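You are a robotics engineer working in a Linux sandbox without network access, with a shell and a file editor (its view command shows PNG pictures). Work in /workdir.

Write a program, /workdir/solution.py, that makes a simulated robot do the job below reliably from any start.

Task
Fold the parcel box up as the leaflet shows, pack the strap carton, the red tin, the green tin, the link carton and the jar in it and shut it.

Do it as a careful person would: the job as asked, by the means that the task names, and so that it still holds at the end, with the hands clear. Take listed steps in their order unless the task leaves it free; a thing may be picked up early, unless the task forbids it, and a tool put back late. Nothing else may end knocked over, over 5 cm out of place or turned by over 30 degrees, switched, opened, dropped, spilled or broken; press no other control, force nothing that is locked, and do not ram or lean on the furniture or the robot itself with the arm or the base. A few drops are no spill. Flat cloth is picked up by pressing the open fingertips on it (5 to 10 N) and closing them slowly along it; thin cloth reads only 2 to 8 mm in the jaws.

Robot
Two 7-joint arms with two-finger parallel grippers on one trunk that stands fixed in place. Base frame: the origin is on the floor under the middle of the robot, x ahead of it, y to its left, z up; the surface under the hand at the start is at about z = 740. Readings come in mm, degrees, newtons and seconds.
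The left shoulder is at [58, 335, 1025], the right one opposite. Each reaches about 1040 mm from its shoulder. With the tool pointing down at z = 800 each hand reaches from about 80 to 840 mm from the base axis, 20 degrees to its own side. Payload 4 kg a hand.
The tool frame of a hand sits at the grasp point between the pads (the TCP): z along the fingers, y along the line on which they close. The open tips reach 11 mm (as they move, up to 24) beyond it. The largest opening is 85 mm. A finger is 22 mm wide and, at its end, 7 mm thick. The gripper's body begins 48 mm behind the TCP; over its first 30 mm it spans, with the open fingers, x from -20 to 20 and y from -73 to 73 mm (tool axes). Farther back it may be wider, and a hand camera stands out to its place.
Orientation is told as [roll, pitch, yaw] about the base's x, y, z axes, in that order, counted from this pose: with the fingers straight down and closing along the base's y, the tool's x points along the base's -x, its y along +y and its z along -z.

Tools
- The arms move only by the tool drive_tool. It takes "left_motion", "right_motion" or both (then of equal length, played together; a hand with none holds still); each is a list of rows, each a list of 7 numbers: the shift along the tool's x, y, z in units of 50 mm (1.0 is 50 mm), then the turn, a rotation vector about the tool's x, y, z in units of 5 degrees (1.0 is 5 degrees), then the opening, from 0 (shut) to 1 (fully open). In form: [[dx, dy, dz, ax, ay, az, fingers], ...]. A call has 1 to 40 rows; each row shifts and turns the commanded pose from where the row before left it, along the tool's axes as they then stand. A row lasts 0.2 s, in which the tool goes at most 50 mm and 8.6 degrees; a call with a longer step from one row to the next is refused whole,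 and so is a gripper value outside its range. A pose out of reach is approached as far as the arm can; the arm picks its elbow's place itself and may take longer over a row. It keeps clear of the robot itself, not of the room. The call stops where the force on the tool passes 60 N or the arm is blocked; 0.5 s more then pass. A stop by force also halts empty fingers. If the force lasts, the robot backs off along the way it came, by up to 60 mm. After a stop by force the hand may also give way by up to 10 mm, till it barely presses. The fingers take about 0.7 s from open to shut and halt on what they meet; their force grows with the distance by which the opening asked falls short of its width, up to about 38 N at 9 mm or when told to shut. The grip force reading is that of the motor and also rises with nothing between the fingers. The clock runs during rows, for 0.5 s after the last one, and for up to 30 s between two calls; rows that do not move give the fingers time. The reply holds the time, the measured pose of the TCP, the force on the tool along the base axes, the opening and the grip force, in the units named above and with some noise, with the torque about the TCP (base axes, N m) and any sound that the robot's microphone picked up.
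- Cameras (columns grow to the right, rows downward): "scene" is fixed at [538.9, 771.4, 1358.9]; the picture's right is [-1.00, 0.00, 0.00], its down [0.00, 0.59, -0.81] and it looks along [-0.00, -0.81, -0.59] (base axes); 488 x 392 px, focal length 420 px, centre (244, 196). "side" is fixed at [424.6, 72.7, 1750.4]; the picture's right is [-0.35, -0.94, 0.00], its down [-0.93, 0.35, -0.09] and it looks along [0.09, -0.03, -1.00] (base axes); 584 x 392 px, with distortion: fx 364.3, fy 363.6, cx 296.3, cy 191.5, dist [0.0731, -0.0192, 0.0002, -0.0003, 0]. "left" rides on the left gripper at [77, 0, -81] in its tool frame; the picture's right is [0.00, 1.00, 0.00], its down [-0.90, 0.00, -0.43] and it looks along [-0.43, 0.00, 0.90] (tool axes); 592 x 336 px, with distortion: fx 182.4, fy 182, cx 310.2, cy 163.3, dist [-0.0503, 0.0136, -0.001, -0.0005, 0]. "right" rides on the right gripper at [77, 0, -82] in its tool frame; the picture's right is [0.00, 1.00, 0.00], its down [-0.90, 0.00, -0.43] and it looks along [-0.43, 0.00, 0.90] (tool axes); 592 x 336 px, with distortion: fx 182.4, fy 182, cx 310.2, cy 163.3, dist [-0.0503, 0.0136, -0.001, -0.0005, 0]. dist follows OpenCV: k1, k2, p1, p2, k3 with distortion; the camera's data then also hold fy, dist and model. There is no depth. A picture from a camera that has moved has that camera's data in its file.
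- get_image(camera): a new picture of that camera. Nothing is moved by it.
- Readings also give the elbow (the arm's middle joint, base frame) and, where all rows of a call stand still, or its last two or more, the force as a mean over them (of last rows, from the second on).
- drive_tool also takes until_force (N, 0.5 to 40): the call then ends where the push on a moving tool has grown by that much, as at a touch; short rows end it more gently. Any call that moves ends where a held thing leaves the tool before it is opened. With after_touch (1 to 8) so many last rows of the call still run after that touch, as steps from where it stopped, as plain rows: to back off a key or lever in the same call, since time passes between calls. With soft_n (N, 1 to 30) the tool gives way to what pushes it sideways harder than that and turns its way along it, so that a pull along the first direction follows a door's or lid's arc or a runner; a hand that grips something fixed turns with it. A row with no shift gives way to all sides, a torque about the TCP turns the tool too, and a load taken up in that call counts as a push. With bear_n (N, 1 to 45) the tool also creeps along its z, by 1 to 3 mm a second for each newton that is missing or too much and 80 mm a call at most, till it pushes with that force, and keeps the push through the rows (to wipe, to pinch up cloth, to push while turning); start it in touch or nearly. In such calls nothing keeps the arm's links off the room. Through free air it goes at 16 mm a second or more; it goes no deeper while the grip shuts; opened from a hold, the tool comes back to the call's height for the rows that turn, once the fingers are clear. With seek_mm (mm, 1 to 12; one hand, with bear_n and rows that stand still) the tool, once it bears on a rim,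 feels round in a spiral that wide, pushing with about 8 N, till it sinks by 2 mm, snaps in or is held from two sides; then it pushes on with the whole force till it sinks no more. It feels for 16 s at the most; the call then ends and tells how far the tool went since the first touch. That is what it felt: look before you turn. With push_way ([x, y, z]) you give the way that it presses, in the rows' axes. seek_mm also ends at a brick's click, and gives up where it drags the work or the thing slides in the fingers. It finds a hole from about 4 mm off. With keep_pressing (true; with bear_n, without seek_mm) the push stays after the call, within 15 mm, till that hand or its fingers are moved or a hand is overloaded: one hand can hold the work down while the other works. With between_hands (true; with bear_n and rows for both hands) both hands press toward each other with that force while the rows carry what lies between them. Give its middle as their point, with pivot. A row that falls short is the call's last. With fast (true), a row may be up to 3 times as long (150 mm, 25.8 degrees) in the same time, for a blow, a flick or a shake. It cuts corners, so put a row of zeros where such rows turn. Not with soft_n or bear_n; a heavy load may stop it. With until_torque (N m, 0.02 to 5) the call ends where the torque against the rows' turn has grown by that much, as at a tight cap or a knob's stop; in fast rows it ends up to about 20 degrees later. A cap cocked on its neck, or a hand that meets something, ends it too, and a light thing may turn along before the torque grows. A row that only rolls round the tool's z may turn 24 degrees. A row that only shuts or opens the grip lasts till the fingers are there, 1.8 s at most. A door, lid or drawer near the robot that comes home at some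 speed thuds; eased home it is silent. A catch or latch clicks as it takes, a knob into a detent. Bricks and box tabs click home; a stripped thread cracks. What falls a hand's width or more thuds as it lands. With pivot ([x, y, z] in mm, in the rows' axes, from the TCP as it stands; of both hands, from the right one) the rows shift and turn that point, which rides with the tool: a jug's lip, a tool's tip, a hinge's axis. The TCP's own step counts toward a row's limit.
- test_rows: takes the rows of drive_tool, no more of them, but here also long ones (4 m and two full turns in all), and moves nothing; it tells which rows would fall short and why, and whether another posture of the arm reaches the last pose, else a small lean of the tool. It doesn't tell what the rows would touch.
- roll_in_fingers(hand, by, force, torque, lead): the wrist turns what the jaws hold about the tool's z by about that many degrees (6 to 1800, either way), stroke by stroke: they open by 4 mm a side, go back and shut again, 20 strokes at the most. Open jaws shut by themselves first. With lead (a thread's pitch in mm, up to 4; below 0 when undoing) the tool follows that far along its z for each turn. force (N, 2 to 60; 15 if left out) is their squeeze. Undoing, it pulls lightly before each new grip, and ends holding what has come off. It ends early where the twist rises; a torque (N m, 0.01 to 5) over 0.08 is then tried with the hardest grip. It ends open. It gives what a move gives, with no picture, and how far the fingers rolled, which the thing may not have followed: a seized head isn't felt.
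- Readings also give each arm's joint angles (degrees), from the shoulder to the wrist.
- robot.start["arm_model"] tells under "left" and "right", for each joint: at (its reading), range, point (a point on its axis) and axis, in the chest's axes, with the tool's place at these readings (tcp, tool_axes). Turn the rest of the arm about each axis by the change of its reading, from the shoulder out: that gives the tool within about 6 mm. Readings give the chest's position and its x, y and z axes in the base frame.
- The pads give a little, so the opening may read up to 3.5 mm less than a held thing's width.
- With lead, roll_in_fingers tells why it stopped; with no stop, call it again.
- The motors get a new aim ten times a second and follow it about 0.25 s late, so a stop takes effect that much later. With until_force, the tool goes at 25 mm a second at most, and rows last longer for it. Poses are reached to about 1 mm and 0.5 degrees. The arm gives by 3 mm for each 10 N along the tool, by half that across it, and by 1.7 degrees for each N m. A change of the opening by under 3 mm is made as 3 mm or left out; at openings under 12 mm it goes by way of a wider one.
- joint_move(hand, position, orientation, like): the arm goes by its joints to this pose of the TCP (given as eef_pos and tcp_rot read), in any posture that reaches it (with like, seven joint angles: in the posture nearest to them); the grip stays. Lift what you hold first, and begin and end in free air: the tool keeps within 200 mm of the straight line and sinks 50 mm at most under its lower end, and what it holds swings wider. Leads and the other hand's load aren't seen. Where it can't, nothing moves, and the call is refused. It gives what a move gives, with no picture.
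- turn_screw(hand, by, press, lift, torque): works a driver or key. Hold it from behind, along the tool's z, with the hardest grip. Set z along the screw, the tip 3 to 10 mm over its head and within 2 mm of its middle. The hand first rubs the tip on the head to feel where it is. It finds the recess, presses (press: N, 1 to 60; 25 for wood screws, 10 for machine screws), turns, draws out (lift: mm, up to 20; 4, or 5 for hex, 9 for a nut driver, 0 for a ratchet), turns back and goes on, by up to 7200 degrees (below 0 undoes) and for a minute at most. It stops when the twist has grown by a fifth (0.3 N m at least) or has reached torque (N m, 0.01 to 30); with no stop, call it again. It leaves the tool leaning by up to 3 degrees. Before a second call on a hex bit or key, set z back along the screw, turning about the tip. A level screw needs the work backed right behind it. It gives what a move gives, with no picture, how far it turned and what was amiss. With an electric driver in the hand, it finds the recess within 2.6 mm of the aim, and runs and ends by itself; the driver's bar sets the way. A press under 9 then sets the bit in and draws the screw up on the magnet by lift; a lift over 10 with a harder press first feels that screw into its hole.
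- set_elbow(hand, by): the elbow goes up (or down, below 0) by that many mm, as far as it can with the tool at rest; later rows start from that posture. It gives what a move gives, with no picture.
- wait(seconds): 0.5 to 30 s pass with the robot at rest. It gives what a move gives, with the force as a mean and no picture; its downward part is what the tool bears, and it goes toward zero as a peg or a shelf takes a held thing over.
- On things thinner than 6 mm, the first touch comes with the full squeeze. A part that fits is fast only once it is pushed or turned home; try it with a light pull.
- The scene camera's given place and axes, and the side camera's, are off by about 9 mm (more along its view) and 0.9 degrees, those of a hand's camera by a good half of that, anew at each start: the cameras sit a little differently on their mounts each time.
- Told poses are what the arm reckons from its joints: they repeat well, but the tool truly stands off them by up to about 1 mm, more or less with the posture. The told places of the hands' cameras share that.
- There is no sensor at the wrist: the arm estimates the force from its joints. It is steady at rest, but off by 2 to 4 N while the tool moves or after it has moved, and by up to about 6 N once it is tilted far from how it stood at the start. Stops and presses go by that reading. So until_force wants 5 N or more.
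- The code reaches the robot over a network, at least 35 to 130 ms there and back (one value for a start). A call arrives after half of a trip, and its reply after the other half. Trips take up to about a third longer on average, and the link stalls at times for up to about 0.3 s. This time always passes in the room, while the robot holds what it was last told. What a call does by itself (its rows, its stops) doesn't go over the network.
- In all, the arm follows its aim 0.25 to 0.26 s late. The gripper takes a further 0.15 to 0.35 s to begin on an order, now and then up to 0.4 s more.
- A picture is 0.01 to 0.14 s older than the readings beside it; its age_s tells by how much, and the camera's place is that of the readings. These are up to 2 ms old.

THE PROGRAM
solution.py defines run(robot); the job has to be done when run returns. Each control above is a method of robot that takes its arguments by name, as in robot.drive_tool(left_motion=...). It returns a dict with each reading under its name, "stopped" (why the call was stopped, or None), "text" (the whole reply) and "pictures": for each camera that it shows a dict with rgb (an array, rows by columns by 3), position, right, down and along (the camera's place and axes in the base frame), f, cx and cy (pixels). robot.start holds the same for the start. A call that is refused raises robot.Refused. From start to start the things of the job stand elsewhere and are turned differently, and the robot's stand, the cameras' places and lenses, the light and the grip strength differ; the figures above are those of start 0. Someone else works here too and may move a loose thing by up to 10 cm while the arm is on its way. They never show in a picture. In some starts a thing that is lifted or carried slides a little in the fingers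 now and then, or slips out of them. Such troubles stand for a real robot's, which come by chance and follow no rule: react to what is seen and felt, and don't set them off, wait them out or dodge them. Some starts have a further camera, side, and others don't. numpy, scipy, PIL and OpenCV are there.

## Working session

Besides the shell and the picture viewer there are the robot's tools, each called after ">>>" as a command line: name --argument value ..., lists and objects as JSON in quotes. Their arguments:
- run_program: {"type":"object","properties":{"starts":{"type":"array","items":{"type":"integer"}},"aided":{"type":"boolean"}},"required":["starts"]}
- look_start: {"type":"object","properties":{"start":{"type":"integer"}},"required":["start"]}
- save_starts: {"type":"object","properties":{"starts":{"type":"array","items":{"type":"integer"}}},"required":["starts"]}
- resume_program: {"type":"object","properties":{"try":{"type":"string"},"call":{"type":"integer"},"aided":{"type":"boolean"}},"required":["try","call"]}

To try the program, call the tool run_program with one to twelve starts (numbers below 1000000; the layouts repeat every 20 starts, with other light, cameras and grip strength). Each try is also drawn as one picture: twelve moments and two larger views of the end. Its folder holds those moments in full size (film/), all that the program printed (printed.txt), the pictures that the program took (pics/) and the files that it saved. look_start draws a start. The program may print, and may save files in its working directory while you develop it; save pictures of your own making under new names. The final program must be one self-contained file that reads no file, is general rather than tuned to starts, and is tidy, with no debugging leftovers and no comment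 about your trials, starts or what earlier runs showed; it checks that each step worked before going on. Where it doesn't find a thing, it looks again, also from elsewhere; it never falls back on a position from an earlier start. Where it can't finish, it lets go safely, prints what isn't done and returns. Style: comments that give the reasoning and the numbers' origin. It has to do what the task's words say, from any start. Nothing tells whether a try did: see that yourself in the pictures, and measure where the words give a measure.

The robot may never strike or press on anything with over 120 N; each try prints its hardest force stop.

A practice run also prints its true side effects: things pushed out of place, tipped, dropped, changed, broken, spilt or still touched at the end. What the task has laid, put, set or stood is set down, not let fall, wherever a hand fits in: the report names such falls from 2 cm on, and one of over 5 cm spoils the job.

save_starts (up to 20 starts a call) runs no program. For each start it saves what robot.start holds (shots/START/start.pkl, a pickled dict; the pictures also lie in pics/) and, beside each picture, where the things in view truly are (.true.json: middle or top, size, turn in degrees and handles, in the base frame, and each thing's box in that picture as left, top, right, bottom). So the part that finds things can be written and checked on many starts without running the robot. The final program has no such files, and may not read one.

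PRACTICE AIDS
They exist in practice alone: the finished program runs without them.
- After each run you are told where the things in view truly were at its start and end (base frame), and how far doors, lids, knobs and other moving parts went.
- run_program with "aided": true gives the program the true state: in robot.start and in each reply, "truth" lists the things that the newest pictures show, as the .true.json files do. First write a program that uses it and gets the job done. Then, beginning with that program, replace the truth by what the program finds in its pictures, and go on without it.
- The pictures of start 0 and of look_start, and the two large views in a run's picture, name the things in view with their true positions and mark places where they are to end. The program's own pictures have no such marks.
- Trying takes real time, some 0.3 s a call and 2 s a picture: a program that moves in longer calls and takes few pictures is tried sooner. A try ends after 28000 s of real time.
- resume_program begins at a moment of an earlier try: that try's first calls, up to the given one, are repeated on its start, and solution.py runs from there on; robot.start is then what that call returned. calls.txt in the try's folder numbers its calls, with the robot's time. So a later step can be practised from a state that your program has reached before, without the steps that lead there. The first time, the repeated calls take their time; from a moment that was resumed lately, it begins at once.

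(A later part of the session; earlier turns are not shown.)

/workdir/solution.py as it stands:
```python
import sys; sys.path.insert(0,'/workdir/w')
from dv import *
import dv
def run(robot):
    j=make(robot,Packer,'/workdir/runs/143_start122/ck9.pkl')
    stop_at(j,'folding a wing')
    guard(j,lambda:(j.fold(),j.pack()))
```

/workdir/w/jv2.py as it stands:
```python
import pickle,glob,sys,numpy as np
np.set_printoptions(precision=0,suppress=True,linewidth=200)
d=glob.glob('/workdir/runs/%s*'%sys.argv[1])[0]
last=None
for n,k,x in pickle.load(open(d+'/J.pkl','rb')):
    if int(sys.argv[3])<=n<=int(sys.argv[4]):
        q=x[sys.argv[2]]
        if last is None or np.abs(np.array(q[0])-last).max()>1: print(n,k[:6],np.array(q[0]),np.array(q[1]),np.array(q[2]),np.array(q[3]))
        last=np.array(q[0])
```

>>> resume_program --try "143_start122" --call 252 --aided true

```text
start 122: the program ran to its end; ended at 698 s after 20 calls; force stops 0; side effects: none; picture: runs/145_start122/film.png
truly, at the start (base frame, mm): parcel box middle [509.0, 23.0, 741.0], turned -74.0 degrees; strap carton middle [637.0, 303.0, 749.0], turned -151.0 degrees; parcel box inside top [510.0, 23.0, 743.0], turned -74.0 degrees; red tin middle [532.0, 242.0, 752.0], turned -88.0 degrees; green tin middle [499.0, -276.0, 752.0], turned -107.0 degrees; link carton middle [689.0, -167.0, 749.0], turned 116.0 degrees; jar middle [600.0, -259.0, 754.0], turned 49.0 degrees; parcel box right front ear middle [456.0, -126.0, 741.0], turned to -0.0 degrees (shut 90.0, open 0.0); parcel box right side middle [545.0, -100.0, 741.0], turned to 0.0 degrees (shut 90.0, open 0.0); parcel box left side middle [473.0, 146.0, 741.0], turned to 0.0 degrees (shut 90.0, open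 0.0); parcel box left front ear middle [384.0, 119.0, 741.0], turned to -0.0 degrees (shut 90.0, open 0.0); parcel box right back ear middle [631.0, -74.0, 741.0], turned to 0.0 degrees (shut 90.0, open 0.0); parcel box left back ear middle [559.0, 171.0, 741.0], turned to 0.0 degrees (shut 90.0, open 0.0); parcel box front wall middle [422.0, -3.0, 741.0], turned to -0.0 degrees (shut 90.0, open 0.0); parcel box wall top middle [398.0, -10.0, 741.0], turned to -0.0 degrees (shut 90.0, open 0.0); parcel box inner wall middle [374.0, -17.0, 741.0], turned to 0.0 degrees (shut 90.0, open 0.0)
truly, at the end (base frame, mm): parcel box middle [411.0, 8.0, 741.0], turned -88.0 degrees; strap carton middle [637.0, 303.0, 749.0], turned -151.0 degrees; parcel box inside top [412.0, 8.0, 743.0], turned -88.0 degrees; red tin middle [532.0, 242.0, 752.0], turned -88.0 degrees; green tin middle [499.0, -276.0, 752.0], turned -107.0 degrees; link carton middle [689.0, -167.0, 749.0], turned 116.0 degrees; jar middle [600.0, -259.0, 754.0], turned 49.0 degrees; buckle strap middle [383.0, 513.0, 759.0], turned -90.0 degrees; tail strap middle [427.0, 511.0, 759.0], turned -90.0 degrees; strap rest middle [405.0, 510.0, 748.0], turned -90.0 degrees; dish middle [530.0, 475.0, 747.0], turned -90.0 degrees; sanding block middle [410.0, 640.0, 751.0], turned -10.0 degrees; deep steel case middle [522.0, 700.0, 768.0], turned -90.0 degrees; parcel box left lid wing middle [554.0, 130.0, 819.0], turned to 0.1 degrees (shut 90.0, open 0.0); parcel box left side middle [408.0, 114.0, 763.0], turned to 90.0 degrees (shut 90.0, open 0.0); parcel box right side middle [414.0, -99.0, 763.0], turned to 89.1 degrees (shut 90.0, open 0.0)
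truly, parts that move: parcel box right front ear turns from 90 (shut) to 0 (open) degrees: -0 at the start, -27.9 to 141.9 on the way, 89.5 at the end; parcel box right side turns from 90 (shut) to 0 (open) degrees: 0 at the start, 0 to 146.4 on the way, 89.1 at the end; parcel box left side turns from 90 (shut) to 0 (open) degrees: 0 at the start, 0 to 146.6 on the way, 90 at the end; parcel box left front ear turns from 90 (shut) to 0 (open) degrees: -0 at the start, -27.9 to 140.4 on the way, 89.5 at the end; parcel box right back ear turns from 90 (shut) to 0 (open) degrees: 0 at the start, -27.9 to 145.4 on the way, 85.3 at the end; parcel box left back ear turns from 90 (shut) to 0 (open) degrees: 0 at the start, -27.9 to 144.3 on the way, 86.2 at the end; parcel box front wall turns from 90 (shut) to 0 (open) degrees: -0 at the start, -0.1 to 91.2 on the way, 89.3 at the end; parcel box wall top turns from 90 (shut) to 0 (open) degrees: -0 at the start, -0 to 98.7 on the way, 89.5 at the end
FAILED stop
```

```bash
cd /workdir/w; cat ../runs/145_start122/log.txt | cut -c1-150; python3 jv2.py 145 left 250 275;  ./mk 143_start122 8 "stop_at(j,'folding a wing')"
```

```text
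STEP 9 call 252 t=632 raising the back wall []
  pic1 n271 share 0.99 box [409.6   7.8] 271.8 err [-0.1  1.4] 0.2 back=43(45) lid=4(0) base=0
FAILED stop
END 698.3
253 drive_ [  10.   21.  -39.   70. -167.  -93.  134.] [ 208.  311. 1418.] [ 422.   79. 1130.] [   0.    0. -180.]
254 joint_ [ 46.  18.  17.  70.  -5.  93. -30.] [ 156.  240. 1425.] [ 423.   78. 1129.] [  0.  -0. 180.]
255 drive_ [ 31.  55.  17.  32. -14.  95. -23.] [ 359.  157. 1265.] [648.  35. 980.] [  -0.    0. -178.]
260 drive_ [ 28.  69.  16.  32. -14.  78. -22.] [ 409.  148. 1173.] [706.  36. 805.] [   0.    2. -178.]
262 drive_ [ 47.  31.  18.  81.  -9.  67. -30.] [ 213.  172. 1384.] [479.  30. 961.] [   0.    2. -178.]
263 drive_ [ 50.  29.  18.  87.  -8.  64. -32.] [ 195.  178. 1393.] [450.  29. 956.] [   0.    2. -178.]
265 drive_ [ 35.  47.  18.  47. -12.  85. -24.] [ 318.  157. 1309.] [616.  34. 982.] [   0.    2. -178.]
268 drive_ [ 54.  34.  19.  58. -10.  90. -39.] [ 201.  142. 1374.] [ 443.  -61. 1065.] [  0.   0. 180.]
270 drive_ [ 47.  20.  20.  79.  -7.  82. -27.] [ 165.  227. 1419.] [ 439.   79. 1065.] [   0.    0. -180.]
STEP 8 call 227 t=573 creasing the back wall []
```

>>> resume_program --try "143_start122" --call 227 --aided true

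```text
start 122: the program ran to its end; ended at 681 s after 42 calls; force stops 0; side effects: none; picture: runs/146_start122/film.png
truly, at the start (base frame, mm): parcel box middle [509.0, 23.0, 741.0], turned -74.0 degrees; strap carton middle [637.0, 303.0, 749.0], turned -151.0 degrees; parcel box inside top [510.0, 23.0, 743.0], turned -74.0 degrees; red tin middle [532.0, 242.0, 752.0], turned -88.0 degrees; green tin middle [499.0, -276.0, 752.0], turned -107.0 degrees; link carton middle [689.0, -167.0, 749.0], turned 116.0 degrees; jar middle [600.0, -259.0, 754.0], turned 49.0 degrees; parcel box right front ear middle [456.0, -126.0, 741.0], turned to -0.0 degrees (shut 90.0, open 0.0); parcel box right side middle [545.0, -100.0, 741.0], turned to 0.0 degrees (shut 90.0, open 0.0); parcel box left side middle [473.0, 146.0, 741.0], turned to 0.0 degrees (shut 90.0, open 0.0); parcel box left front ear middle [384.0, 119.0, 741.0], turned to -0.0 degrees (shut 90.0, open 0.0); parcel box right back ear middle [631.0, -74.0, 741.0], turned to 0.0 degrees (shut 90.0, open 0.0); parcel box left back ear middle [559.0, 171.0, 741.0], turned to 0.0 degrees (shut 90.0, open 0.0); parcel box front wall middle [422.0, -3.0, 741.0], turned to -0.0 degrees (shut 90.0, open 0.0); parcel box wall top middle [398.0, -10.0, 741.0], turned to -0.0 degrees (shut 90.0, open 0.0); parcel box inner wall middle [374.0, -17.0, 741.0], turned to 0.0 degrees (shut 90.0, open 0.0)
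truly, at the end (base frame, mm): parcel box middle [409.0, 8.0, 741.0], turned -89.0 degrees; strap carton middle [637.0, 303.0, 749.0], turned -151.0 degrees; parcel box inside top [411.0, 8.0, 743.0], turned -89.0 degrees; red tin middle [532.0, 242.0, 752.0], turned -88.0 degrees; green tin middle [499.0, -276.0, 752.0], turned -107.0 degrees; link carton middle [689.0, -167.0, 749.0], turned 116.0 degrees; jar middle [600.0, -259.0, 754.0], turned 49.0 degrees; buckle strap middle [383.0, 513.0, 759.0], turned -90.0 degrees; tail strap middle [427.0, 511.0, 759.0], turned -90.0 degrees; strap rest middle [405.0, 510.0, 748.0], turned -90.0 degrees; dish middle [530.0, 475.0, 747.0], turned -90.0 degrees; sanding block middle [410.0, 640.0, 751.0], turned -10.0 degrees; deep steel case middle [522.0, 700.0, 768.0], turned -90.0 degrees; parcel box left lid wing middle [553.0, 130.0, 820.0], turned to 0.1 degrees (shut 90.0, open 0.0); parcel box left side middle [407.0, 115.0, 763.0], turned to 89.8 degrees (shut 90.0, open 0.0); parcel box right side middle [412.0, -98.0, 763.0], turned to 89.1 degrees (shut 90.0, open 0.0)
truly, parts that move: parcel box right front ear turns from 90 (shut) to 0 (open) degrees: -0 at the start, -27.9 to 141.9 on the way, 89.5 at the end; parcel box right side turns from 90 (shut) to 0 (open) degrees: 0 at the start, 0 to 146.4 on the way, 89.1 at the end; parcel box left side turns from 90 (shut) to 0 (open) degrees: 0 at the start, 0 to 146.6 on the way, 89.8 at the end; parcel box left front ear turns from 90 (shut) to 0 (open) degrees: -0 at the start, -27.9 to 140.4 on the way, 89.5 at the end; parcel box right back ear turns from 90 (shut) to 0 (open) degrees: 0 at the start, -27.9 to 145.4 on the way, 85.3 at the end; parcel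 box left back ear turns from 90 (shut) to 0 (open) degrees: 0 at the start, -27.9 to 144.3 on the way, 86 at the end; parcel box front wall turns from 90 (shut) to 0 (open) degrees: -0 at the start, -0.1 to 91.2 on the way, 89.3 at the end; parcel box wall top turns from 90 (shut) to 0 (open) degrees: -0 at the start, -0 to 98.7 on the way, 89.5 at the end
FAILED stop
```

```bash
cd /workdir/w; cat ../runs/146_start122/log.txt | cut -c1-150; python3 jv2.py 146 left 240 275;  ./mk 143_start99 18 "j.rig.aim={h:j.rig.pose(h,j.rig.gap(h)) for h in HANDS}; j.locate(); fallen(j,'jar',(120,0,20)); st=j.stow; j.stow=lambda t,n: st(t,n+1); packonly(j)"
```

```text
STEP 8 call 227 t=573 creasing the back wall []
  pic1 n250 share 0.99 box [408.    8.4] 271.4 err [0.4 1. ] -0.4 back=23(23) base=0
STEP 9 call 250 t=626 raising the back wall []
  pic3 n268 share 1.00 box [408.1   8.3] 271.6 err [0.4 0.9] -0.6 back=43(45) lid=4(0) base=0
FAILED stop
END 681.2
240 drive_ [ 31.  31.  -1. 112.   1.  37. -34.] [ 249.  221. 1385.] [406. 115. 824.] [   0.    0. -179.]
242 drive_ [ 78.  39.  37. 139.   7.  -9. -59.] [ 122.   71. 1350.] [375. 115. 784.] [   0.   27. -179.]
244 drive_ [ 81.  37.  39. 140.   6.  -8. -58.] [ 108.   78. 1358.] [370. 115. 795.] [   0.   28. -179.]
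247 drive_ [ 65.  34.  33.  71. -18.  79. -33.] [ 168.  114. 1369.] [ 425.  -60. 1000.] [   0.    0. -180.]
249 drive_ [ 60.  22.  36.  92. -14.  70. -21.] [ 147.  194. 1413.] [422.  80. 999.] [   0.    0. -180.]
251 drive_ [ 35.  55.  32.  34. -26.  95. -19.] [ 349.  138. 1263.] [647.  36. 981.] [   0.    0. -178.]
252 drive_ [ 35.  56.  32.  32. -26.  96. -20.] [ 351.  136. 1259.] [648.  34. 978.] [  -0.    0. -178.]
257 drive_ [ 32.  70.  31.  32. -29.  80. -17.] [ 401.  125. 1163.] [705.  37. 803.] [  -0.    1. -179.]
259 drive_ [ 57.  34.  36.  82. -19.  70. -22.] [ 193.  136. 1374.] [478.  30. 961.] [  -0.    2. -179.]
260 drive_ [ 62.  31.  37.  87. -19.  67. -23.] [ 172.  138. 1382.] [449.  29. 956.] [  -0.    2. -179.]
262 drive_ [ 40.  49.  34.  47. -24.  88. -18.] [ 308.  127. 1298.] [615.  34. 980.] [  -0.    2. -179.]
265 drive_ [ 62.  36.  35.  57. -20.  92. -33.] [ 183.  114. 1365.] [ 442.  -62. 1065.] [ -0.  -0. 180.]
267 drive_ [ 59.  22.  38.  79. -13.  83. -21.] [ 150.  196. 1413.] [ 438.   79. 1065.] [ -0.  -0. 180.]
STEP 18 call 496 t=1168 packing the jar []
```

>>> resume_program --try "141_start99" --call 475 --aided true

```text
start 99: the program ran to its end; ended at 1436 s after 137 calls; force stops 0; side effects: none; picture: runs/147_start99/film.png
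truly, at the start (base frame, mm): parcel box middle [435.0, -126.0, 741.0], turned -79.0 degrees; strap carton middle [691.0, 123.0, 749.0], turned 96.0 degrees; parcel box inside top [437.0, -125.0, 743.0], turned -79.0 degrees; red tin middle [548.0, 149.0, 752.0], turned 99.0 degrees; green tin middle [593.0, -340.0, 752.0], turned 118.0 degrees; link carton middle [448.0, -445.0, 749.0], turned -126.0 degrees; jar middle [512.0, -373.0, 754.0], turned 35.0 degrees; parcel box left side middle [412.0, 0.0, 741.0], turned to 0.0 degrees (shut 90.0, open 0.0); parcel box left front ear middle [320.0, -17.0, 741.0], turned to -0.0 degrees (shut 90.0, open 0.0); parcel box left back ear middle [500.0, 17.0, 741.0], turned to 0.0 degrees (shut 90.0, open 0.0); parcel box front wall middle [346.0, -142.0, 741.0], turned to -0.0 degrees (shut 90.0, open 0.0); parcel box wall top middle [322.0, -147.0, 741.0], turned to -0.0 degrees (shut 90.0, open 0.0); parcel box inner wall middle [298.0, -152.0, 741.0], turned to -0.0 degrees (shut 90.0, open 0.0); parcel box right side middle [459.0, -252.0, 741.0], turned to 0.0 degrees (shut 90.0, open 0.0); parcel box back wall middle [524.0, -109.0, 741.0], turned to -0.0 degrees (shut 90.0, open 0.0); parcel box right front ear middle [368.0, -269.0, 741.0], turned to -0.0 degrees (shut 90.0, open 0.0)
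truly, at the end (base frame, mm): parcel box middle [414.0, -56.0, 741.0], turned -89.0 degrees; strap carton middle [392.0, -15.0, 752.0], turned 91.0 degrees; parcel box inside top [416.0, -56.0, 743.0], turned -89.0 degrees; red tin middle [439.0, -6.0, 755.0], turned 115.0 degrees; green tin middle [441.0, -107.0, 755.0], turned 119.0 degrees; link carton middle [390.0, -109.0, 752.0], turned -179.0 degrees; jar middle [446.0, -61.0, 757.0], turned -35.0 degrees; sanding block middle [410.0, 490.0, 751.0], turned -10.0 degrees; buckle strap middle [383.0, 363.0, 759.0], turned -90.0 degrees; tail strap middle [427.0, 361.0, 759.0], turned -90.0 degrees; strap rest middle [405.0, 360.0, 748.0], turned -90.0 degrees; deep steel case middle [522.0, 550.0, 768.0], turned -90.0 degrees; dish middle [530.0, 325.0, 747.0], turned -90.0 degrees; dial movement middle [458.0, 700.0, 760.0], turned -160.0 degrees; parcel box right side middle [416.0, -163.0, 763.0], turned to 89.9 degrees (shut 90.0, open 0.0); watch leaflet middle [704.0, 530.0, 873.0], turned -90.0 degrees
truly, parts that move: parcel box left side turns from 90 (shut) to 0 (open) degrees: 0 at the start, 0 to 152.5 on the way, 89.9 at the end; parcel box left front ear turns from 90 (shut) to 0 (open) degrees: -0 at the start, -51.4 to 142.8 on the way, 89.5 at the end; parcel box left back ear turns from 90 (shut) to 0 (open) degrees: 0 at the start, -51.3 to 147 on the way, 85.8 at the end; parcel box front wall turns from 90 (shut) to 0 (open) degrees: -0 at the start, -0 to 90.7 on the way, 89.3 at the end; parcel box wall top turns from 90 (shut) to 0 (open) degrees: -0 at the start, -0 to 98.9 on the way, 90.7 at the end; parcel box inner wall turns from 90 (shut) to 0 (open) degrees: -0 at the start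, -0.7 to 108.6 on the way, 88.3 at the end; parcel box right side turns from 90 (shut) to 0 (open) degrees: 0 at the start, 0 to 149.5 on the way, 89.9 at the end; parcel box back wall turns from 90 (shut) to 0 (open) degrees: -0 at the start, -0 to 90.6 on the way, 42.1 at the end
```

```bash
cd /workdir/w; cat ../runs/147_start99/log.txt | sed 's/File "[^"]*", //g' | cut -c1-200; grep -n "pic[0-9]* n" ../runs/143_start99/log.txt | head -12 | cut -c1-170
```

```text
  pic1 n501 share 1.00 box [413.1 -57.4] 271.1 err [-1.4  1. ] -0.1
STEP 18 call 501 t=1120 packing the jar []
   TXT 520 right hand out of reach, approached as far as the arm can: row 1
  trace pic9+6 spot [125.6 -20.1] true [124.2 -19.5  14. ] tilt 180 err [0.2 0.1 0.5] tilt 2
  seize left [129.2 -19.3  12.5] cam -90 lean [ 0. -0.] w 34 room 9
  bring [ 0.   0.  12.5 33.8] gap 33 room 6
  pic15 n542 share 0.00 box [413.1 -57.4] 271.1 err [-1.4  1. ] -0.1 BE+=81(86)
  pic16 n544 share 0.99 box [414.1 -57.3] 270.9 err [-1.3 -0.1] 0.1 FE+=95(90)
   TXT 548 stopped in row 13 (left hand): the force on the tool changed by as much as was asked; the commanded pose now lies on the row's line, as far along as the tool got
  pic17 n552 share 0.99 box [414.2 -57. ] 270.9 err [-1.  -0.2] 0.1 FE+=95(90)
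  inbox pic17 False off [-4.5 -0.2] 0 tilt 180
 RETRY 1
   TXT 578 right hand out of reach, approached as far as the arm can: row 1
  trace pic25+6 spot [-0.5 30.9] true [-2.5 32.8 17. ] tilt 180 err [-0.9  2.   1.8] tilt 16
  seize left [-4.5 31.9 16.8] cam -78 lean [  3.  -14.7] w 33 room 5
  bring [ 0.   0.  12.4 32.7] gap 33 room 6
  pic31 n590 share 0.00 box [414.2 -57. ] 270.9 err [-1.  -0.2] 0.1 BE+=81(86)
  pic32 n592 share 0.99 box [414.4 -56.9] 270.8 err [-0.9 -0.3] 0.2 FE+=95(90)
   TXT 596 stopped in row 14 (left hand): the force on the tool changed by as much as was asked; the commanded pose now lies on the row's line, as far along as the tool got
  pic33 n600 share 0.99 box [414.  -57.2] 270.9 err [-1.2  0. ] 0.1 FE+=95(90)
  inbox pic33 False off [ 2.2 -1.1] 0 tilt 180
 RETRY 2
   TXT 618 right hand out of reach, approached as far as the arm can: row 1
   TXT 622 right hand out of reach, approached as far as the arm can: row 1
  trace pic41+6 spot [ 4.1 30.5] true [ 4.2 31.9 17. ] tilt 180 err [-0.5 -0.4  1.1] tilt 2
   TXT 632 right hand out of reach, approached as far as the arm can: row 1
END 1435.9
6:  pic9 n53 share 1.00 box [ 436.3 -127.6] 281.1 err [-1.4  1. ] -0.1 S-=89 FE-=-21 BE-=-22
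8:  pic11 n79 share 1.00 box [ 438.8 -127.2] 280.7 err [-0.9  1.4] 0.3 S+=87(87) FE+=-19(-18) BE+=-17(-18)
11:  pic13 n108 share 1.00 box [ 442.  -128.2] 280.3 err [-1.   1.2] -0.3 S+=88(88) FE+=95(83) BE+=80(84)
13:  pic15 n138 share 0.99 box [ 443.8 -128. ] 280.4 err [-0.8  1.3] -0.4 S-=90 FE-=90 BE-=87(87) FE+=95(83)
16:  pic21 n159 share 1.00 box [ 514.5 -109.2] 270.2 err [-1.2  0.5] -0.2 FE+=95(83)
22:  pic23 n205 share 1.00 box [ 516.  -111.7] 270.7 err [-1.7  1. ] -0.7 FE+=95(90) front=89(89)
24:  pic29 n225 share 1.00 box [404.9 -52.2] 270.8 err [-1.2  1.1] 0.2 FE+=95(90)
29:  pic31 n249 share 0.96 box [403.2 -52.8] 270.5 err [-0.8  0.8] -0.5 FE+=95(90) back=3 base=0
31:  pic37 n282 share 0.99 box [404.5 -53.8] 270.9 err [-0.8  0.5] 0.1 FE+=95(90) back=26 base=0
34:  pic39 n300 share 0.99 box [404.8 -53.7] 270.6 err [-0.7  1.2] -0.6 BE+=81(86) back=43 base=0 lid=3(0)
36:  pic41 n311 share 1.00 box [407.2 -55.2] 270.6 err [-1.   0.3] -0.6 t43 FE+=95(90) base=42
37:  pic43 n339 share 0.99 box [407.1 -55.4] 270.7 err [-1.2  0.4] -0.7 t43 FE+=95(90) BE+=81(86) base=42 W-=95
```

```bash
cd /workdir/w; ./mk "" "" "dropper(j,np.random.default_rng(int(abs(robot.start['left_eef_pos'][0])*10)),0.35)"; cat ../solution.py
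```

```text
import sys; sys.path.insert(0,'/workdir/w')
from dv import *
import dv
def run(robot):
    j=make(robot,Packer,None)
    dropper(j,np.random.default_rng(int(abs(robot.start['left_eef_pos'][0])*10)),0.35)
    guard(j,lambda:(j.survey(),j.fold(),j.pack()))
```

>>> run_program --starts '[104,105,106,107,108,109,110,111,112,113,114,115]' --aided true

```text
start 104: the program ran to its end; ended at 2633 s after 1087 calls; force stops 0; side effects: link carton was let fall 4 cm into its place; picture: runs/148_start104/film.png
truly, at the start (base frame, mm): parcel box middle [461.0, -7.0, 741.0], turned -124.0 degrees; strap carton middle [652.0, 202.0, 749.0], turned 143.0 degrees; parcel box inside top [462.0, -8.0, 743.0], turned -124.0 degrees; red tin middle [421.0, 213.0, 752.0], turned 105.0 degrees; green tin middle [431.0, -277.0, 752.0], turned -168.0 degrees; link carton middle [523.0, -330.0, 749.0], turned -83.0 degrees; jar middle [696.0, -241.0, 754.0], turned -1.0 degrees; parcel box right lid wing middle [543.0, -205.0, 741.0], turned to 0.0 degrees (shut 90.0, open 0.0); parcel box right back ear middle [464.0, -163.0, 741.0], turned to 0.0 degrees (shut 90.0, open 0.0); parcel box lid flap middle [674.0, -151.0, 741.0], turned to 0.0 degrees (shut 90.0, open 0.0); parcel box lid middle [607.0, -105.0, 741.0], turned to -0.0 degrees (shut 90.0, open 0.0); parcel box left front ear middle [455.0, 151.0, 741.0], turned to -0.0 degrees (shut 90.0, open 0.0); parcel box right side middle [389.0, -113.0, 741.0], turned to 0.0 degrees (shut 90.0, open 0.0); parcel box left side middle [532.0, 99.0, 741.0], turned to 0.0 degrees (shut 90.0, open 0.0); parcel box front wall middle [385.0, 44.0, 741.0], turned to -0.0 degrees (shut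 90.0, open 0.0); parcel box wall top middle [365.0, 58.0, 741.0], turned to -0.0 degrees (shut 90.0, open 0.0)
truly, at the end (base frame, mm): parcel box middle [418.0, -18.0, 741.0], turned -89.0 degrees; strap carton middle [394.0, 17.0, 752.0], turned 92.0 degrees; parcel box inside top [420.0, -18.0, 743.0], turned -89.0 degrees; red tin middle [444.0, 31.0, 755.0], turned -33.0 degrees; green tin middle [444.0, -67.0, 755.0], turned 179.0 degrees; link carton middle [394.0, -83.0, 757.0], turned 3.0 degrees; jar middle [451.0, -19.0, 757.0], turned 18.0 degrees; buckle strap middle [383.0, 463.0, 759.0], turned -90.0 degrees; tail strap middle [427.0, 461.0, 759.0], turned -90.0 degrees; strap rest middle [405.0, 460.0, 748.0], turned -90.0 degrees; sanding block middle [410.0, 590.0, 751.0], turned -10.0 degrees; dish middle [530.0, 425.0, 747.0], turned -90.0 degrees; deep steel case middle [522.0, 650.0, 768.0], turned -90.0 degrees; parcel box right side middle [420.0, -125.0, 763.0], turned to 89.7 degrees (shut 90.0, open 0.0); parcel box right lid wing middle [425.0, -119.0, 766.0], turned to 92.6 degrees (shut 90.0, open 0.0); watch leaflet middle [703.0, 630.0, 873.0], turned -90.0 degrees
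truly, parts that move: parcel box right lid wing turns from 90 (shut) to 0 (open) degrees: 0 at the start, 0 to 158.7 on the way, 92.6 at the end; parcel box right back ear turns from 90 (shut) to 0 (open) degrees: 0 at the start, -28.2 to 143.9 on the way, 89.3 at the end; parcel box lid flap turns from 90 (shut) to 0 (open) degrees: 0 at the start, 0 to 120.7 on the way, 84.3 at the end; parcel box lid turns from 90 (shut) to 0 (open) degrees: -0 at the start, -0.4 to 95.2 on the way, 95.2 at the end; parcel box left front ear turns from 90 (shut) to 0 (open) degrees: -0 at the start, -28.4 to 141.1 on the way, 89.5 at the end; parcel box right side turns from 90 (shut) to 0 (open) degrees: 0 at the start, 0 to 146.7 on the way, 89.7 at the end; parcel box left side turns from 90 (shut) to 0 (open) degrees: 0 at the start, 0 to 146.7 on the way, 89.7 at the end; parcel box front wall turns from 90 (shut) to 0 (open) degrees: -0 at the start, -0.1 to 90.9 on the way, 89.3 at the end
packing the strap carton: dropped
packing the red tin: dropped
packing the link carton: dropped
packing the link carton: a finger came down on something
packing the link carton: a finger came down on something
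packing the link carton: there was no room for the fingers
packing the link carton: it was not found
packing the link carton: a finger came down on something
packing the link carton: a finger came down on something
packing the link carton: there was no room for the fingers
packing the link carton: it was not found
packing the jar: dropped

start 105: the program ran to its end; ended at 1516 s after 642 calls; force stops 0; side effects: none; picture: runs/148_start105/film.png
truly, at the start (base frame, mm): parcel box middle [444.0, -42.0, 741.0], turned -102.0 degrees; strap carton middle [380.0, 196.0, 749.0], turned -115.0 degrees; parcel box inside top [446.0, -42.0, 743.0], turned -102.0 degrees; red tin middle [611.0, 256.0, 752.0], turned -151.0 degrees; green tin middle [448.0, -223.0, 752.0], turned 117.0 degrees; link carton middle [684.0, -258.0, 749.0], turned -71.0 degrees; jar middle [435.0, -393.0, 754.0], turned 143.0 degrees; parcel box left side middle [471.0, 83.0, 741.0], turned to 0.0 degrees (shut 90.0, open 0.0); parcel box left back ear middle [559.0, 64.0, 741.0], turned to 0.0 degrees (shut 90.0, open 0.0); parcel box right back ear middle [506.0, -186.0, 741.0], turned to 0.0 degrees (shut 90.0, open 0.0); parcel box right side middle [417.0, -167.0, 741.0], turned to 0.0 degrees (shut 90.0, open 0.0); parcel box left front ear middle [380.0, 102.0, 741.0], turned to -0.0 degrees (shut 90.0, open 0.0); parcel box right lid wing middle [595.0, -195.0, 741.0], turned to 0.0 degrees (shut 90.0, open 0.0); parcel box left lid wing middle [644.0, 36.0, 741.0], turned to 0.0 degrees (shut 90.0, open 0.0); parcel box back wall middle [533.0, -61.0, 741.0], turned to -0.0 degrees (shut 90.0, open 0.0); parcel box right front ear middle [327.0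, -148.0, 741.0], turned to -0.0 degrees (shut 90.0, open 0.0)
truly, at the end (base frame, mm): parcel box middle [417.0, -8.0, 741.0], turned -91.0 degrees; strap carton middle [395.0, 32.0, 752.0], turned 89.0 degrees; parcel box inside top [419.0, -8.0, 743.0], turned -91.0 degrees; red tin middle [445.0, 43.0, 755.0], turned -120.0 degrees; green tin middle [439.0, -57.0, 755.0], turned 101.0 degrees; link carton middle [386.0, -59.0, 752.0], turned -1.0 degrees; jar middle [449.0, -9.0, 757.0], turned -126.0 degrees; buckle strap middle [383.0, 463.0, 759.0], turned -90.0 degrees; tail strap middle [427.0, 461.0, 759.0], turned -90.0 degrees; strap rest middle [405.0, 460.0, 748.0], turned -90.0 degrees; sanding block middle [410.0, 590.0, 751.0], turned -10.0 degrees; dish middle [530.0, 425.0, 747.0], turned -90.0 degrees; deep steel case middle [522.0, 650.0, 768.0], turned -90.0 degrees; parcel box right side middle [416.0, -114.0, 763.0], turned to 90.0 degrees (shut 90.0, open 0.0); parcel box right lid wing middle [421.0, -109.0, 765.0], turned to 92.9 degrees (shut 90.0, open 0.0); watch leaflet middle [703.0, 630.0, 873.0], turned -90.0 degrees
truly, parts that move: parcel box left side turns from 90 (shut) to 0 (open) degrees: 0 at the start, 0 to 146.6 on the way, 89.7 at the end; parcel box left back ear turns from 90 (shut) to 0 (open) degrees: 0 at the start, -27.9 to 142.6 on the way, 89.3 at the end; parcel box right back ear turns from 90 (shut) to 0 (open) degrees: 0 at the start, -47.4 to 144.6 on the way, 89.4 at the end; parcel box right side turns from 90 (shut) to 0 (open) degrees: 0 at the start, 0 to 151.5 on the way, 90 at the end; parcel box left front ear turns from 90 (shut) to 0 (open) degrees: -0 at the start, -27.9 to 143.5 on the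 way, 89.5 at the end; parcel box right lid wing turns from 90 (shut) to 0 (open) degrees: 0 at the start, 0 to 159 on the way, 92.9 at the end; parcel box left lid wing turns from 90 (shut) to 0 (open) degrees: 0 at the start, 0 to 156.5 on the way, 91.3 at the end; parcel box back wall turns from 90 (shut) to 0 (open) degrees: -0 at the start, -0.1 to 90.6 on the way, 50.3 at the end
packing the red tin: dropped
packing the jar: stopped in row 13 (right hand): the held thing left the tool; the commanded pose is now the measured one

start 106: the program ran to its end; ended at 1516 s after 650 calls; force stops 0; side effects: none; picture: runs/148_start106/film.png
truly, at the start (base frame, mm): parcel box middle [563.0, 31.0, 741.0], turned 79.0 degrees; strap carton middle [450.0, 246.0, 749.0], turned 0.0 degrees; parcel box inside top [561.0, 31.0, 743.0], turned 79.0 degrees; red tin middle [409.0, 323.0, 752.0], turned -65.0 degrees; green tin middle [378.0, -143.0, 752.0], turned -48.0 degrees; link carton middle [483.0, -293.0, 749.0], turned -151.0 degrees; jar middle [547.0, -228.0, 754.0], turned 143.0 degrees; parcel box right back ear middle [499.0, 174.0, 741.0], turned to 0.0 degrees (shut 90.0, open 0.0); parcel box left side middle [538.0, -95.0, 741.0], turned to 0.0 degrees (shut 90.0, open 0.0); parcel box right side middle [587.0, 157.0, 741.0], turned to 0.0 degrees (shut 90.0, open 0.0); parcel box right lid wing middle [410.0, 181.0, 741.0], turned to 0.0 degrees (shut 90.0, open 0.0); parcel box left back ear middle [450.0, -77.0, 741.0], turned to 0.0 degrees (shut 90.0, open 0.0); parcel box left front ear middle [629.0, -112.0, 741.0], turned to -0.0 degrees (shut 90.0, open 0.0); parcel box back wall middle [474.0, 48.0, 741.0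], turned to -0.0 degrees (shut 90.0, open 0.0); parcel box lid middle [390.0, 65.0, 741.0], turned to -0.0 degrees (shut 90.0, open 0.0); parcel box right front ear middle [678.0, 139.0, 741.0], turned to -0.0 degrees (shut 90.0, open 0.0)
truly, at the end (base frame, mm): parcel box middle [538.0, 12.0, 741.0], turned 91.0 degrees; strap carton middle [563.0, -24.0, 752.0], turned -88.0 degrees; parcel box inside top [536.0, 12.0, 743.0], turned 91.0 degrees; red tin middle [516.0, -38.0, 755.0], turned -64.0 degrees; green tin middle [513.0, 61.0, 755.0], turned 29.0 degrees; link carton middle [566.0, 66.0, 752.0], turned -178.0 degrees; jar middle [505.0, 12.0, 757.0], turned -141.0 degrees; buckle strap middle [383.0, 513.0, 759.0], turned -90.0 degrees; tail strap middle [427.0, 511.0, 759.0], turned -90.0 degrees; strap rest middle [405.0, 510.0, 748.0], turned -90.0 degrees; dish middle [530.0, 475.0, 747.0], turned -90.0 degrees; sanding block middle [410.0, 640.0, 751.0], turned -10.0 degrees; deep steel case middle [522.0, 700.0, 768.0], turned -90.0 degrees; parcel box right side middle [535.0, 118.0, 763.0], turned to 89.8 degrees (shut 90.0, open 0.0); parcel box right lid wing middle [530.0, 113.0, 765.0], turned to 93.5 degrees (shut 90.0, open 0.0); parcel box right back ear middle [470.0, 92.0, 763.0], turned to 89.3 degrees (shut 90.0, open 0.0)
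truly, parts that move: parcel box right back ear turns from 90 (shut) to 0 (open) degrees: 0 at the start, -27.8 to 142 on the way, 89.3 at the end; parcel box left side turns from 90 (shut) to 0 (open) degrees: 0 at the start, 0 to 146.7 on the way, 89.7 at the end; parcel box right side turns from 90 (shut) to 0 (open) degrees: 0 at the start, 0 to 146 on the way, 89.8 at the end; parcel box right lid wing turns from 90 (shut) to 0 (open) degrees: 0 at the start, 0 to 160 on the way, 93.5 at the end; parcel box left back ear turns from 90 (shut) to 0 (open) degrees: 0 at the start, -28.3 to 140.2 on the way, 89.3 at the end; parcel box left front ear turns from 90 (shut) to 0 (open) degrees: -0 at the start, -28.4 to 141.3 on the way, 89.5 at the end; parcel box back wall turns from 90 (shut) to 0 (open) degrees: -0 at the start, -0.8 to 90.6 on the way, 87.3 at the end; parcel box lid turns from 90 (shut) to 0 (open) degrees: -0 at the start, -0.7 to 95.6 on the way, 95.6 at the end
packing the strap carton: dropped

start 107: the program ran to its end; ended at 1609 s after 685 calls; force stops 0; side effects: none; picture: runs/148_start107/film.png
truly, at the start (base frame, mm): parcel box middle [565.0, -55.0, 741.0], turned 83.0 degrees; strap carton middle [575.0, 240.0, 749.0], turned 97.0 degrees; parcel box inside top [564.0, -55.0, 743.0], turned 83.0 degrees; red tin middle [447.0, 220.0, 752.0], turned -68.0 degrees; green tin middle [468.0, -247.0, 752.0], turned 31.0 degrees; link carton middle [745.0, -194.0, 749.0], turned 52.0 degrees; jar middle [549.0, -268.0, 754.0], turned -35.0 degrees; parcel box right back ear middle [492.0, 83.0, 741.0], turned to 0.0 degrees (shut 90.0, open 0.0); parcel box right side middle [582.0, 72.0, 741.0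], turned to 0.0 degrees (shut 90.0, open 0.0); parcel box right lid wing middle [403.0, 85.0, 741.0], turned to 0.0 degrees (shut 90.0, open 0.0); parcel box left back ear middle [460.0, -171.0, 741.0], turned to 0.0 degrees (shut 90.0, open 0.0); parcel box left side middle [549.0, -182.0, 741.0], turned to 0.0 degrees (shut 90.0, open 0.0); parcel box right front ear middle [674.0, 60.0, 741.0], turned to -0.0 degrees (shut 90.0, open 0.0); dish middle [580.0, 425.0, 747.0], turned -90.0 degrees; parcel box left lid wing middle [373.0, -150.0, 741.0], turned to 0.0 degrees (shut 90.0, open 0.0); parcel box back wall middle [475.0, -44.0, 741.0], turned to -0.0 degrees (shut 90.0, open 0.0)
truly, at the end (base frame, mm): parcel box middle [535.0, 4.0, 741.0], turned 91.0 degrees; strap carton middle [561.0, -42.0, 752.0], turned 92.0 degrees; parcel box inside top [534.0, 4.0, 743.0], turned 91.0 degrees; red tin middle [511.0, -46.0, 755.0], turned -52.0 degrees; green tin middle [510.0, 54.0, 755.0], turned 13.0 degrees; link carton middle [563.0, 56.0, 752.0], turned 1.0 degrees; jar middle [503.0, 3.0, 757.0], turned 41.0 degrees; buckle strap middle [433.0, 463.0, 759.0], turned -90.0 degrees; tail strap middle [477.0, 461.0, 759.0], turned -90.0 degrees; strap rest middle [455.0, 460.0, 748.0], turned -90.0 degrees; sanding block middle [460.0, 590.0, 751.0], turned -10.0 degrees; dish middle [580.0, 425.0, 747.0], turned -90.0 degrees; deep steel case middle [572.0, 650.0, 768.0], turned -90.0 degrees; parcel box right side middle [534.0, 111.0, 763.0], turned to 89.7 degrees (shut 90.0, open 0.0); parcel box right lid wing middle [529.0, 105.0, 765.0], turned to 93.7 degrees (shut 90.0, open 0.0); parcel box right back ear middle [468.0, 86.0, 763.0], turned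 to 89.3 degrees (shut 90.0, open 0.0)
truly, parts that move: parcel box right back ear turns from 90 (shut) to 0 (open) degrees: 0 at the start, -25.9 to 143.5 on the way, 89.3 at the end; parcel box right side turns from 90 (shut) to 0 (open) degrees: 0 at the start, 0 to 145.3 on the way, 89.7 at the end; parcel box right lid wing turns from 90 (shut) to 0 (open) degrees: 0 at the start, 0 to 160.9 on the way, 93.7 at the end; parcel box left back ear turns from 90 (shut) to 0 (open) degrees: 0 at the start, -27.9 to 141 on the way, 89.3 at the end; parcel box left side turns from 90 (shut) to 0 (open) degrees: 0 at the start, 0 to 146.5 on the way, 89.7 at the end; parcel box right front ear turns from 90 (shut) to 0 (open) degrees: -0 at the start, -25.9 to 141.9 on the way, 89.5 at the end; parcel box left lid wing turns from 90 (shut) to 0 (open) degrees: 0 at the start, 0 to 161.5 on the way, 94.1 at the end; parcel box back wall turns from 90 (shut) to 0 (open) degrees: -0 at the start, -1.3 to 90.6 on the way, 87.3 at the end
packing the strap carton: dropped
packing the strap carton: stopped in row 4 (left hand): the held thing left the tool; the commanded pose is now the measured one

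start 108: the program ran to its end; ended at 1358 s after 581 calls; force stops 0; side effects: none; picture: runs/148_start108/film.png
truly, at the start (base frame, mm): parcel box middle [423.0, -93.0, 741.0], turned -55.0 degrees; strap carton middle [392.0, 163.0, 749.0], turned 155.0 degrees; parcel box inside top [424.0, -92.0, 743.0], turned -55.0 degrees; red tin middle [272.0, 211.0, 752.0], turned -159.0 degrees; green tin middle [402.0, -343.0, 752.0], turned -135.0 degrees; link carton middle [627.0, -255.0, 749.0], turned -65.0 degrees; jar middle [266.0, -309.0, 754.0], turned 168.0 degrees; parcel box left lid wing middle [502.0, 107.0, 741.0], turned to 0.0 degrees (shut 90.0, open 0.0); parcel box lid middle [567.0, 9.0, 741.0], turned to -0.0 degrees (shut 90.0, open 0.0); parcel box lid flap middle [634.0, 55.0, 741.0], turned to 0.0 degrees (shut 90.0, open 0.0); parcel box left back ear middle [423.0, 64.0, 741.0], turned to 0.0 degrees (shut 90.0, open 0.0); parcel box back wall middle [497.0, -40.0, 741.0], turned to -0.0 degrees (shut 90.0, open 0.0); parcel box left side middle [349.0, 12.0, 741.0], turned to 0.0 degrees (shut 90.0, open 0.0); parcel box right lid wing middle [637.0, -87.0, 741.0], turned to 0.0 degrees (shut 90.0, open 0.0); parcel box right front ear middle [420.0, -251.0, 741.0], turned to -0.0 degrees (shut 90.0, open 0.0); parcel box right back ear middle [570.0, -146.0, 741.0], turned to 0.0 degrees (shut 90.0, open 0.0)
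truly, at the end (base frame, mm): parcel box middle [413.0, -25.0, 741.0], turned -90.0 degrees; strap carton middle [390.0, 18.0, 752.0], turned 91.0 degrees; parcel box inside top [414.0, -25.0, 743.0], turned -90.0 degrees; red tin middle [438.0, 26.0, 755.0], turned -129.0 degrees; green tin middle [436.0, -74.0, 755.0], turned -135.0 degrees; link carton middle [384.0, -76.0, 752.0], turned 0.0 degrees; jar middle [446.0, -24.0, 757.0], turned -101.0 degrees; tail strap middle [327.0, 361.0, 759.0], turned -90.0 degrees; deep steel case middle [422.0, 550.0, 768.0], turned -90.0 degrees; sanding block middle [310.0, 490.0, 751.0], turned -10.0 degrees; buckle strap middle [283.0, 363.0, 759.0], turned -90.0 degrees; strap rest middle [305.0, 360.0, 748.0], turned -90.0 degrees; dish middle [430.0, 325.0, 747.0], turned -90.0 degrees; watch leaflet middle [603.0, 530.0, 873.0], turned -90.0 degrees; dial movement middle [358.0, 700.0, 760.0], turned -160.0 degrees; parcel box right side middle [414.0, -132.0, 763.0], turned to 89.9 degrees (shut 90.0, open 0.0)
truly, parts that move: parcel box left lid wing turns from 90 (shut) to 0 (open) degrees: 0 at the start, 0 to 156.2 on the way, 90.7 at the end; parcel box lid turns from 90 (shut) to 0 (open) degrees: -0 at the start, -0.2 to 95.7 on the way, 95.7 at the end; parcel box lid flap turns from 90 (shut) to 0 (open) degrees: 0 at the start, 0 to 115.7 on the way, 83.8 at the end; parcel box left back ear turns from 90 (shut) to 0 (open) degrees: 0 at the start, -30.6 to 143.8 on the way, 89.3 at the end; parcel box back wall turns from 90 (shut) to 0 (open) degrees: -0 at the start, -0.3 to 90.6 on the way, 50.2 at the end; parcel box left side turns from 90 (shut) to 0 (open) degrees: 0 at the start, 0 to 147.2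 on the way, 89.8 at the end; parcel box right lid wing turns from 90 (shut) to 0 (open) degrees: 0 at the start, 0 to 159.3 on the way, 92.6 at the end; parcel box right front ear turns from 90 (shut) to 0 (open) degrees: -0 at the start, -34.8 to 143.2 on the way, 89.5 at the end
packing the strap carton: a finger came down on something

start 109: the program ran to its end; ended at 1593 s after 663 calls; force stops 0; side effects: none; picture: runs/148_start109/film.png
truly, at the start (base frame, mm): parcel box middle [530.0, -82.0, 741.0], turned -82.0 degrees; strap carton middle [523.0, 156.0, 749.0], turned -24.0 degrees; parcel box inside top [532.0, -81.0, 743.0], turned -82.0 degrees; red tin middle [448.0, 247.0, 752.0], turned 150.0 degrees; green tin middle [567.0, -266.0, 752.0], turned 78.0 degrees; link carton middle [550.0, -365.0, 749.0], turned 2.0 degrees; jar middle [739.0, -259.0, 754.0], turned -162.0 degrees; parcel box left side middle [513.0, 45.0, 741.0], turned to 0.0 degrees (shut 90.0, open 0.0); parcel box left back ear middle [602.0, 57.0, 741.0], turned to 0.0 degrees (shut 90.0, open 0.0); parcel box left front ear middle [421.0, 33.0, 741.0], turned to -0.0 degrees (shut 90.0, open 0.0); parcel box right front ear middle [455.0, -221.0, 741.0], turned to -0.0 degrees (shut 90.0, open 0.0); parcel box left lid wing middle [691.0, 60.0, 741.0], turned to 0.0 degrees (shut 90.0, open 0.0); parcel box right side middle [547.0, -209.0, 741.0], turned to 0.0 degrees (shut 90.0, open 0.0); parcel box back wall middle [620.0, -69.0, 741.0], turned to -0.0 degrees (shut 90.0, open 0.0); parcel box front wall middle [440.0, -94.0, 741.0], turned to -0.0 degrees (shut 90.0, open 0.0); parcel box right back ear middle [637.0, -196.0,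 741.0], turned to 0.0 degrees (shut 90.0, open 0.0)
truly, at the end (base frame, mm): parcel box middle [418.0, -52.0, 741.0], turned -87.0 degrees; strap carton middle [392.0, -11.0, 752.0], turned -87.0 degrees; parcel box inside top [419.0, -52.0, 743.0], turned -87.0 degrees; red tin middle [440.0, -1.0, 755.0], turned 168.0 degrees; green tin middle [444.0, -100.0, 755.0], turned 81.0 degrees; link carton middle [392.0, -106.0, 752.0], turned 4.0 degrees; jar middle [451.0, -54.0, 757.0], turned 0.0 degrees; buckle strap middle [383.0, 413.0, 759.0], turned -90.0 degrees; tail strap middle [427.0, 411.0, 759.0], turned -90.0 degrees; strap rest middle [405.0, 410.0, 748.0], turned -90.0 degrees; sanding block middle [410.0, 540.0, 751.0], turned -10.0 degrees; dish middle [530.0, 375.0, 747.0], turned -90.0 degrees; deep steel case middle [522.0, 600.0, 768.0], turned -90.0 degrees; parcel box right side middle [422.0, -159.0, 763.0], turned to 90.0 degrees (shut 90.0, open 0.0); parcel box right lid wing middle [427.0, -152.0, 765.0], turned to 95.2 degrees (shut 90.0, open 0.0); parcel box right front ear middle [355.0, -134.0, 763.0], turned to 89.5 degrees (shut 90.0, open 0.0)
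truly, parts that move: parcel box left side turns from 90 (shut) to 0 (open) degrees: 0 at the start, 0 to 145.9 on the way, 89.7 at the end; parcel box left back ear turns from 90 (shut) to 0 (open) degrees: 0 at the start, -27.5 to 143.9 on the way, 89.3 at the end; parcel box left front ear turns from 90 (shut) to 0 (open) degrees: -0 at the start, -27.5 to 141.5 on the way, 89.5 at the end; parcel box right front ear turns from 90 (shut) to 0 (open) degrees: -0 at the start, -33.4 to 141.9 on the way, 89.5 at the end; parcel box left lid wing turns from 90 (shut) to 0 (open) degrees: 0 at the start, 0 to 153.5 on the way, 89.4 at the end; parcel box right side turns from 90 (shut) to 0 (open) degrees: 0 at the start, 0 to 147.9 on the way, 90 at the end; parcel box back wall turns from 90 (shut) to 0 (open) degrees: -0 at the start, -0.2 to 90.6 on the way, 50.3 at the end; parcel box front wall turns from 90 (shut) to 0 (open) degrees: -0 at the start, -0.1 to 91.4 on the way, 89.3 at the end
packing the strap carton: dropped
packing the jar: stopped in row 14 (right hand): the held thing left the tool; the commanded pose is now the measured one

start 110: the program ran to its end; ended at 1578 s after 676 calls; force stops 0; side effects: none; picture: runs/148_start110/film.png
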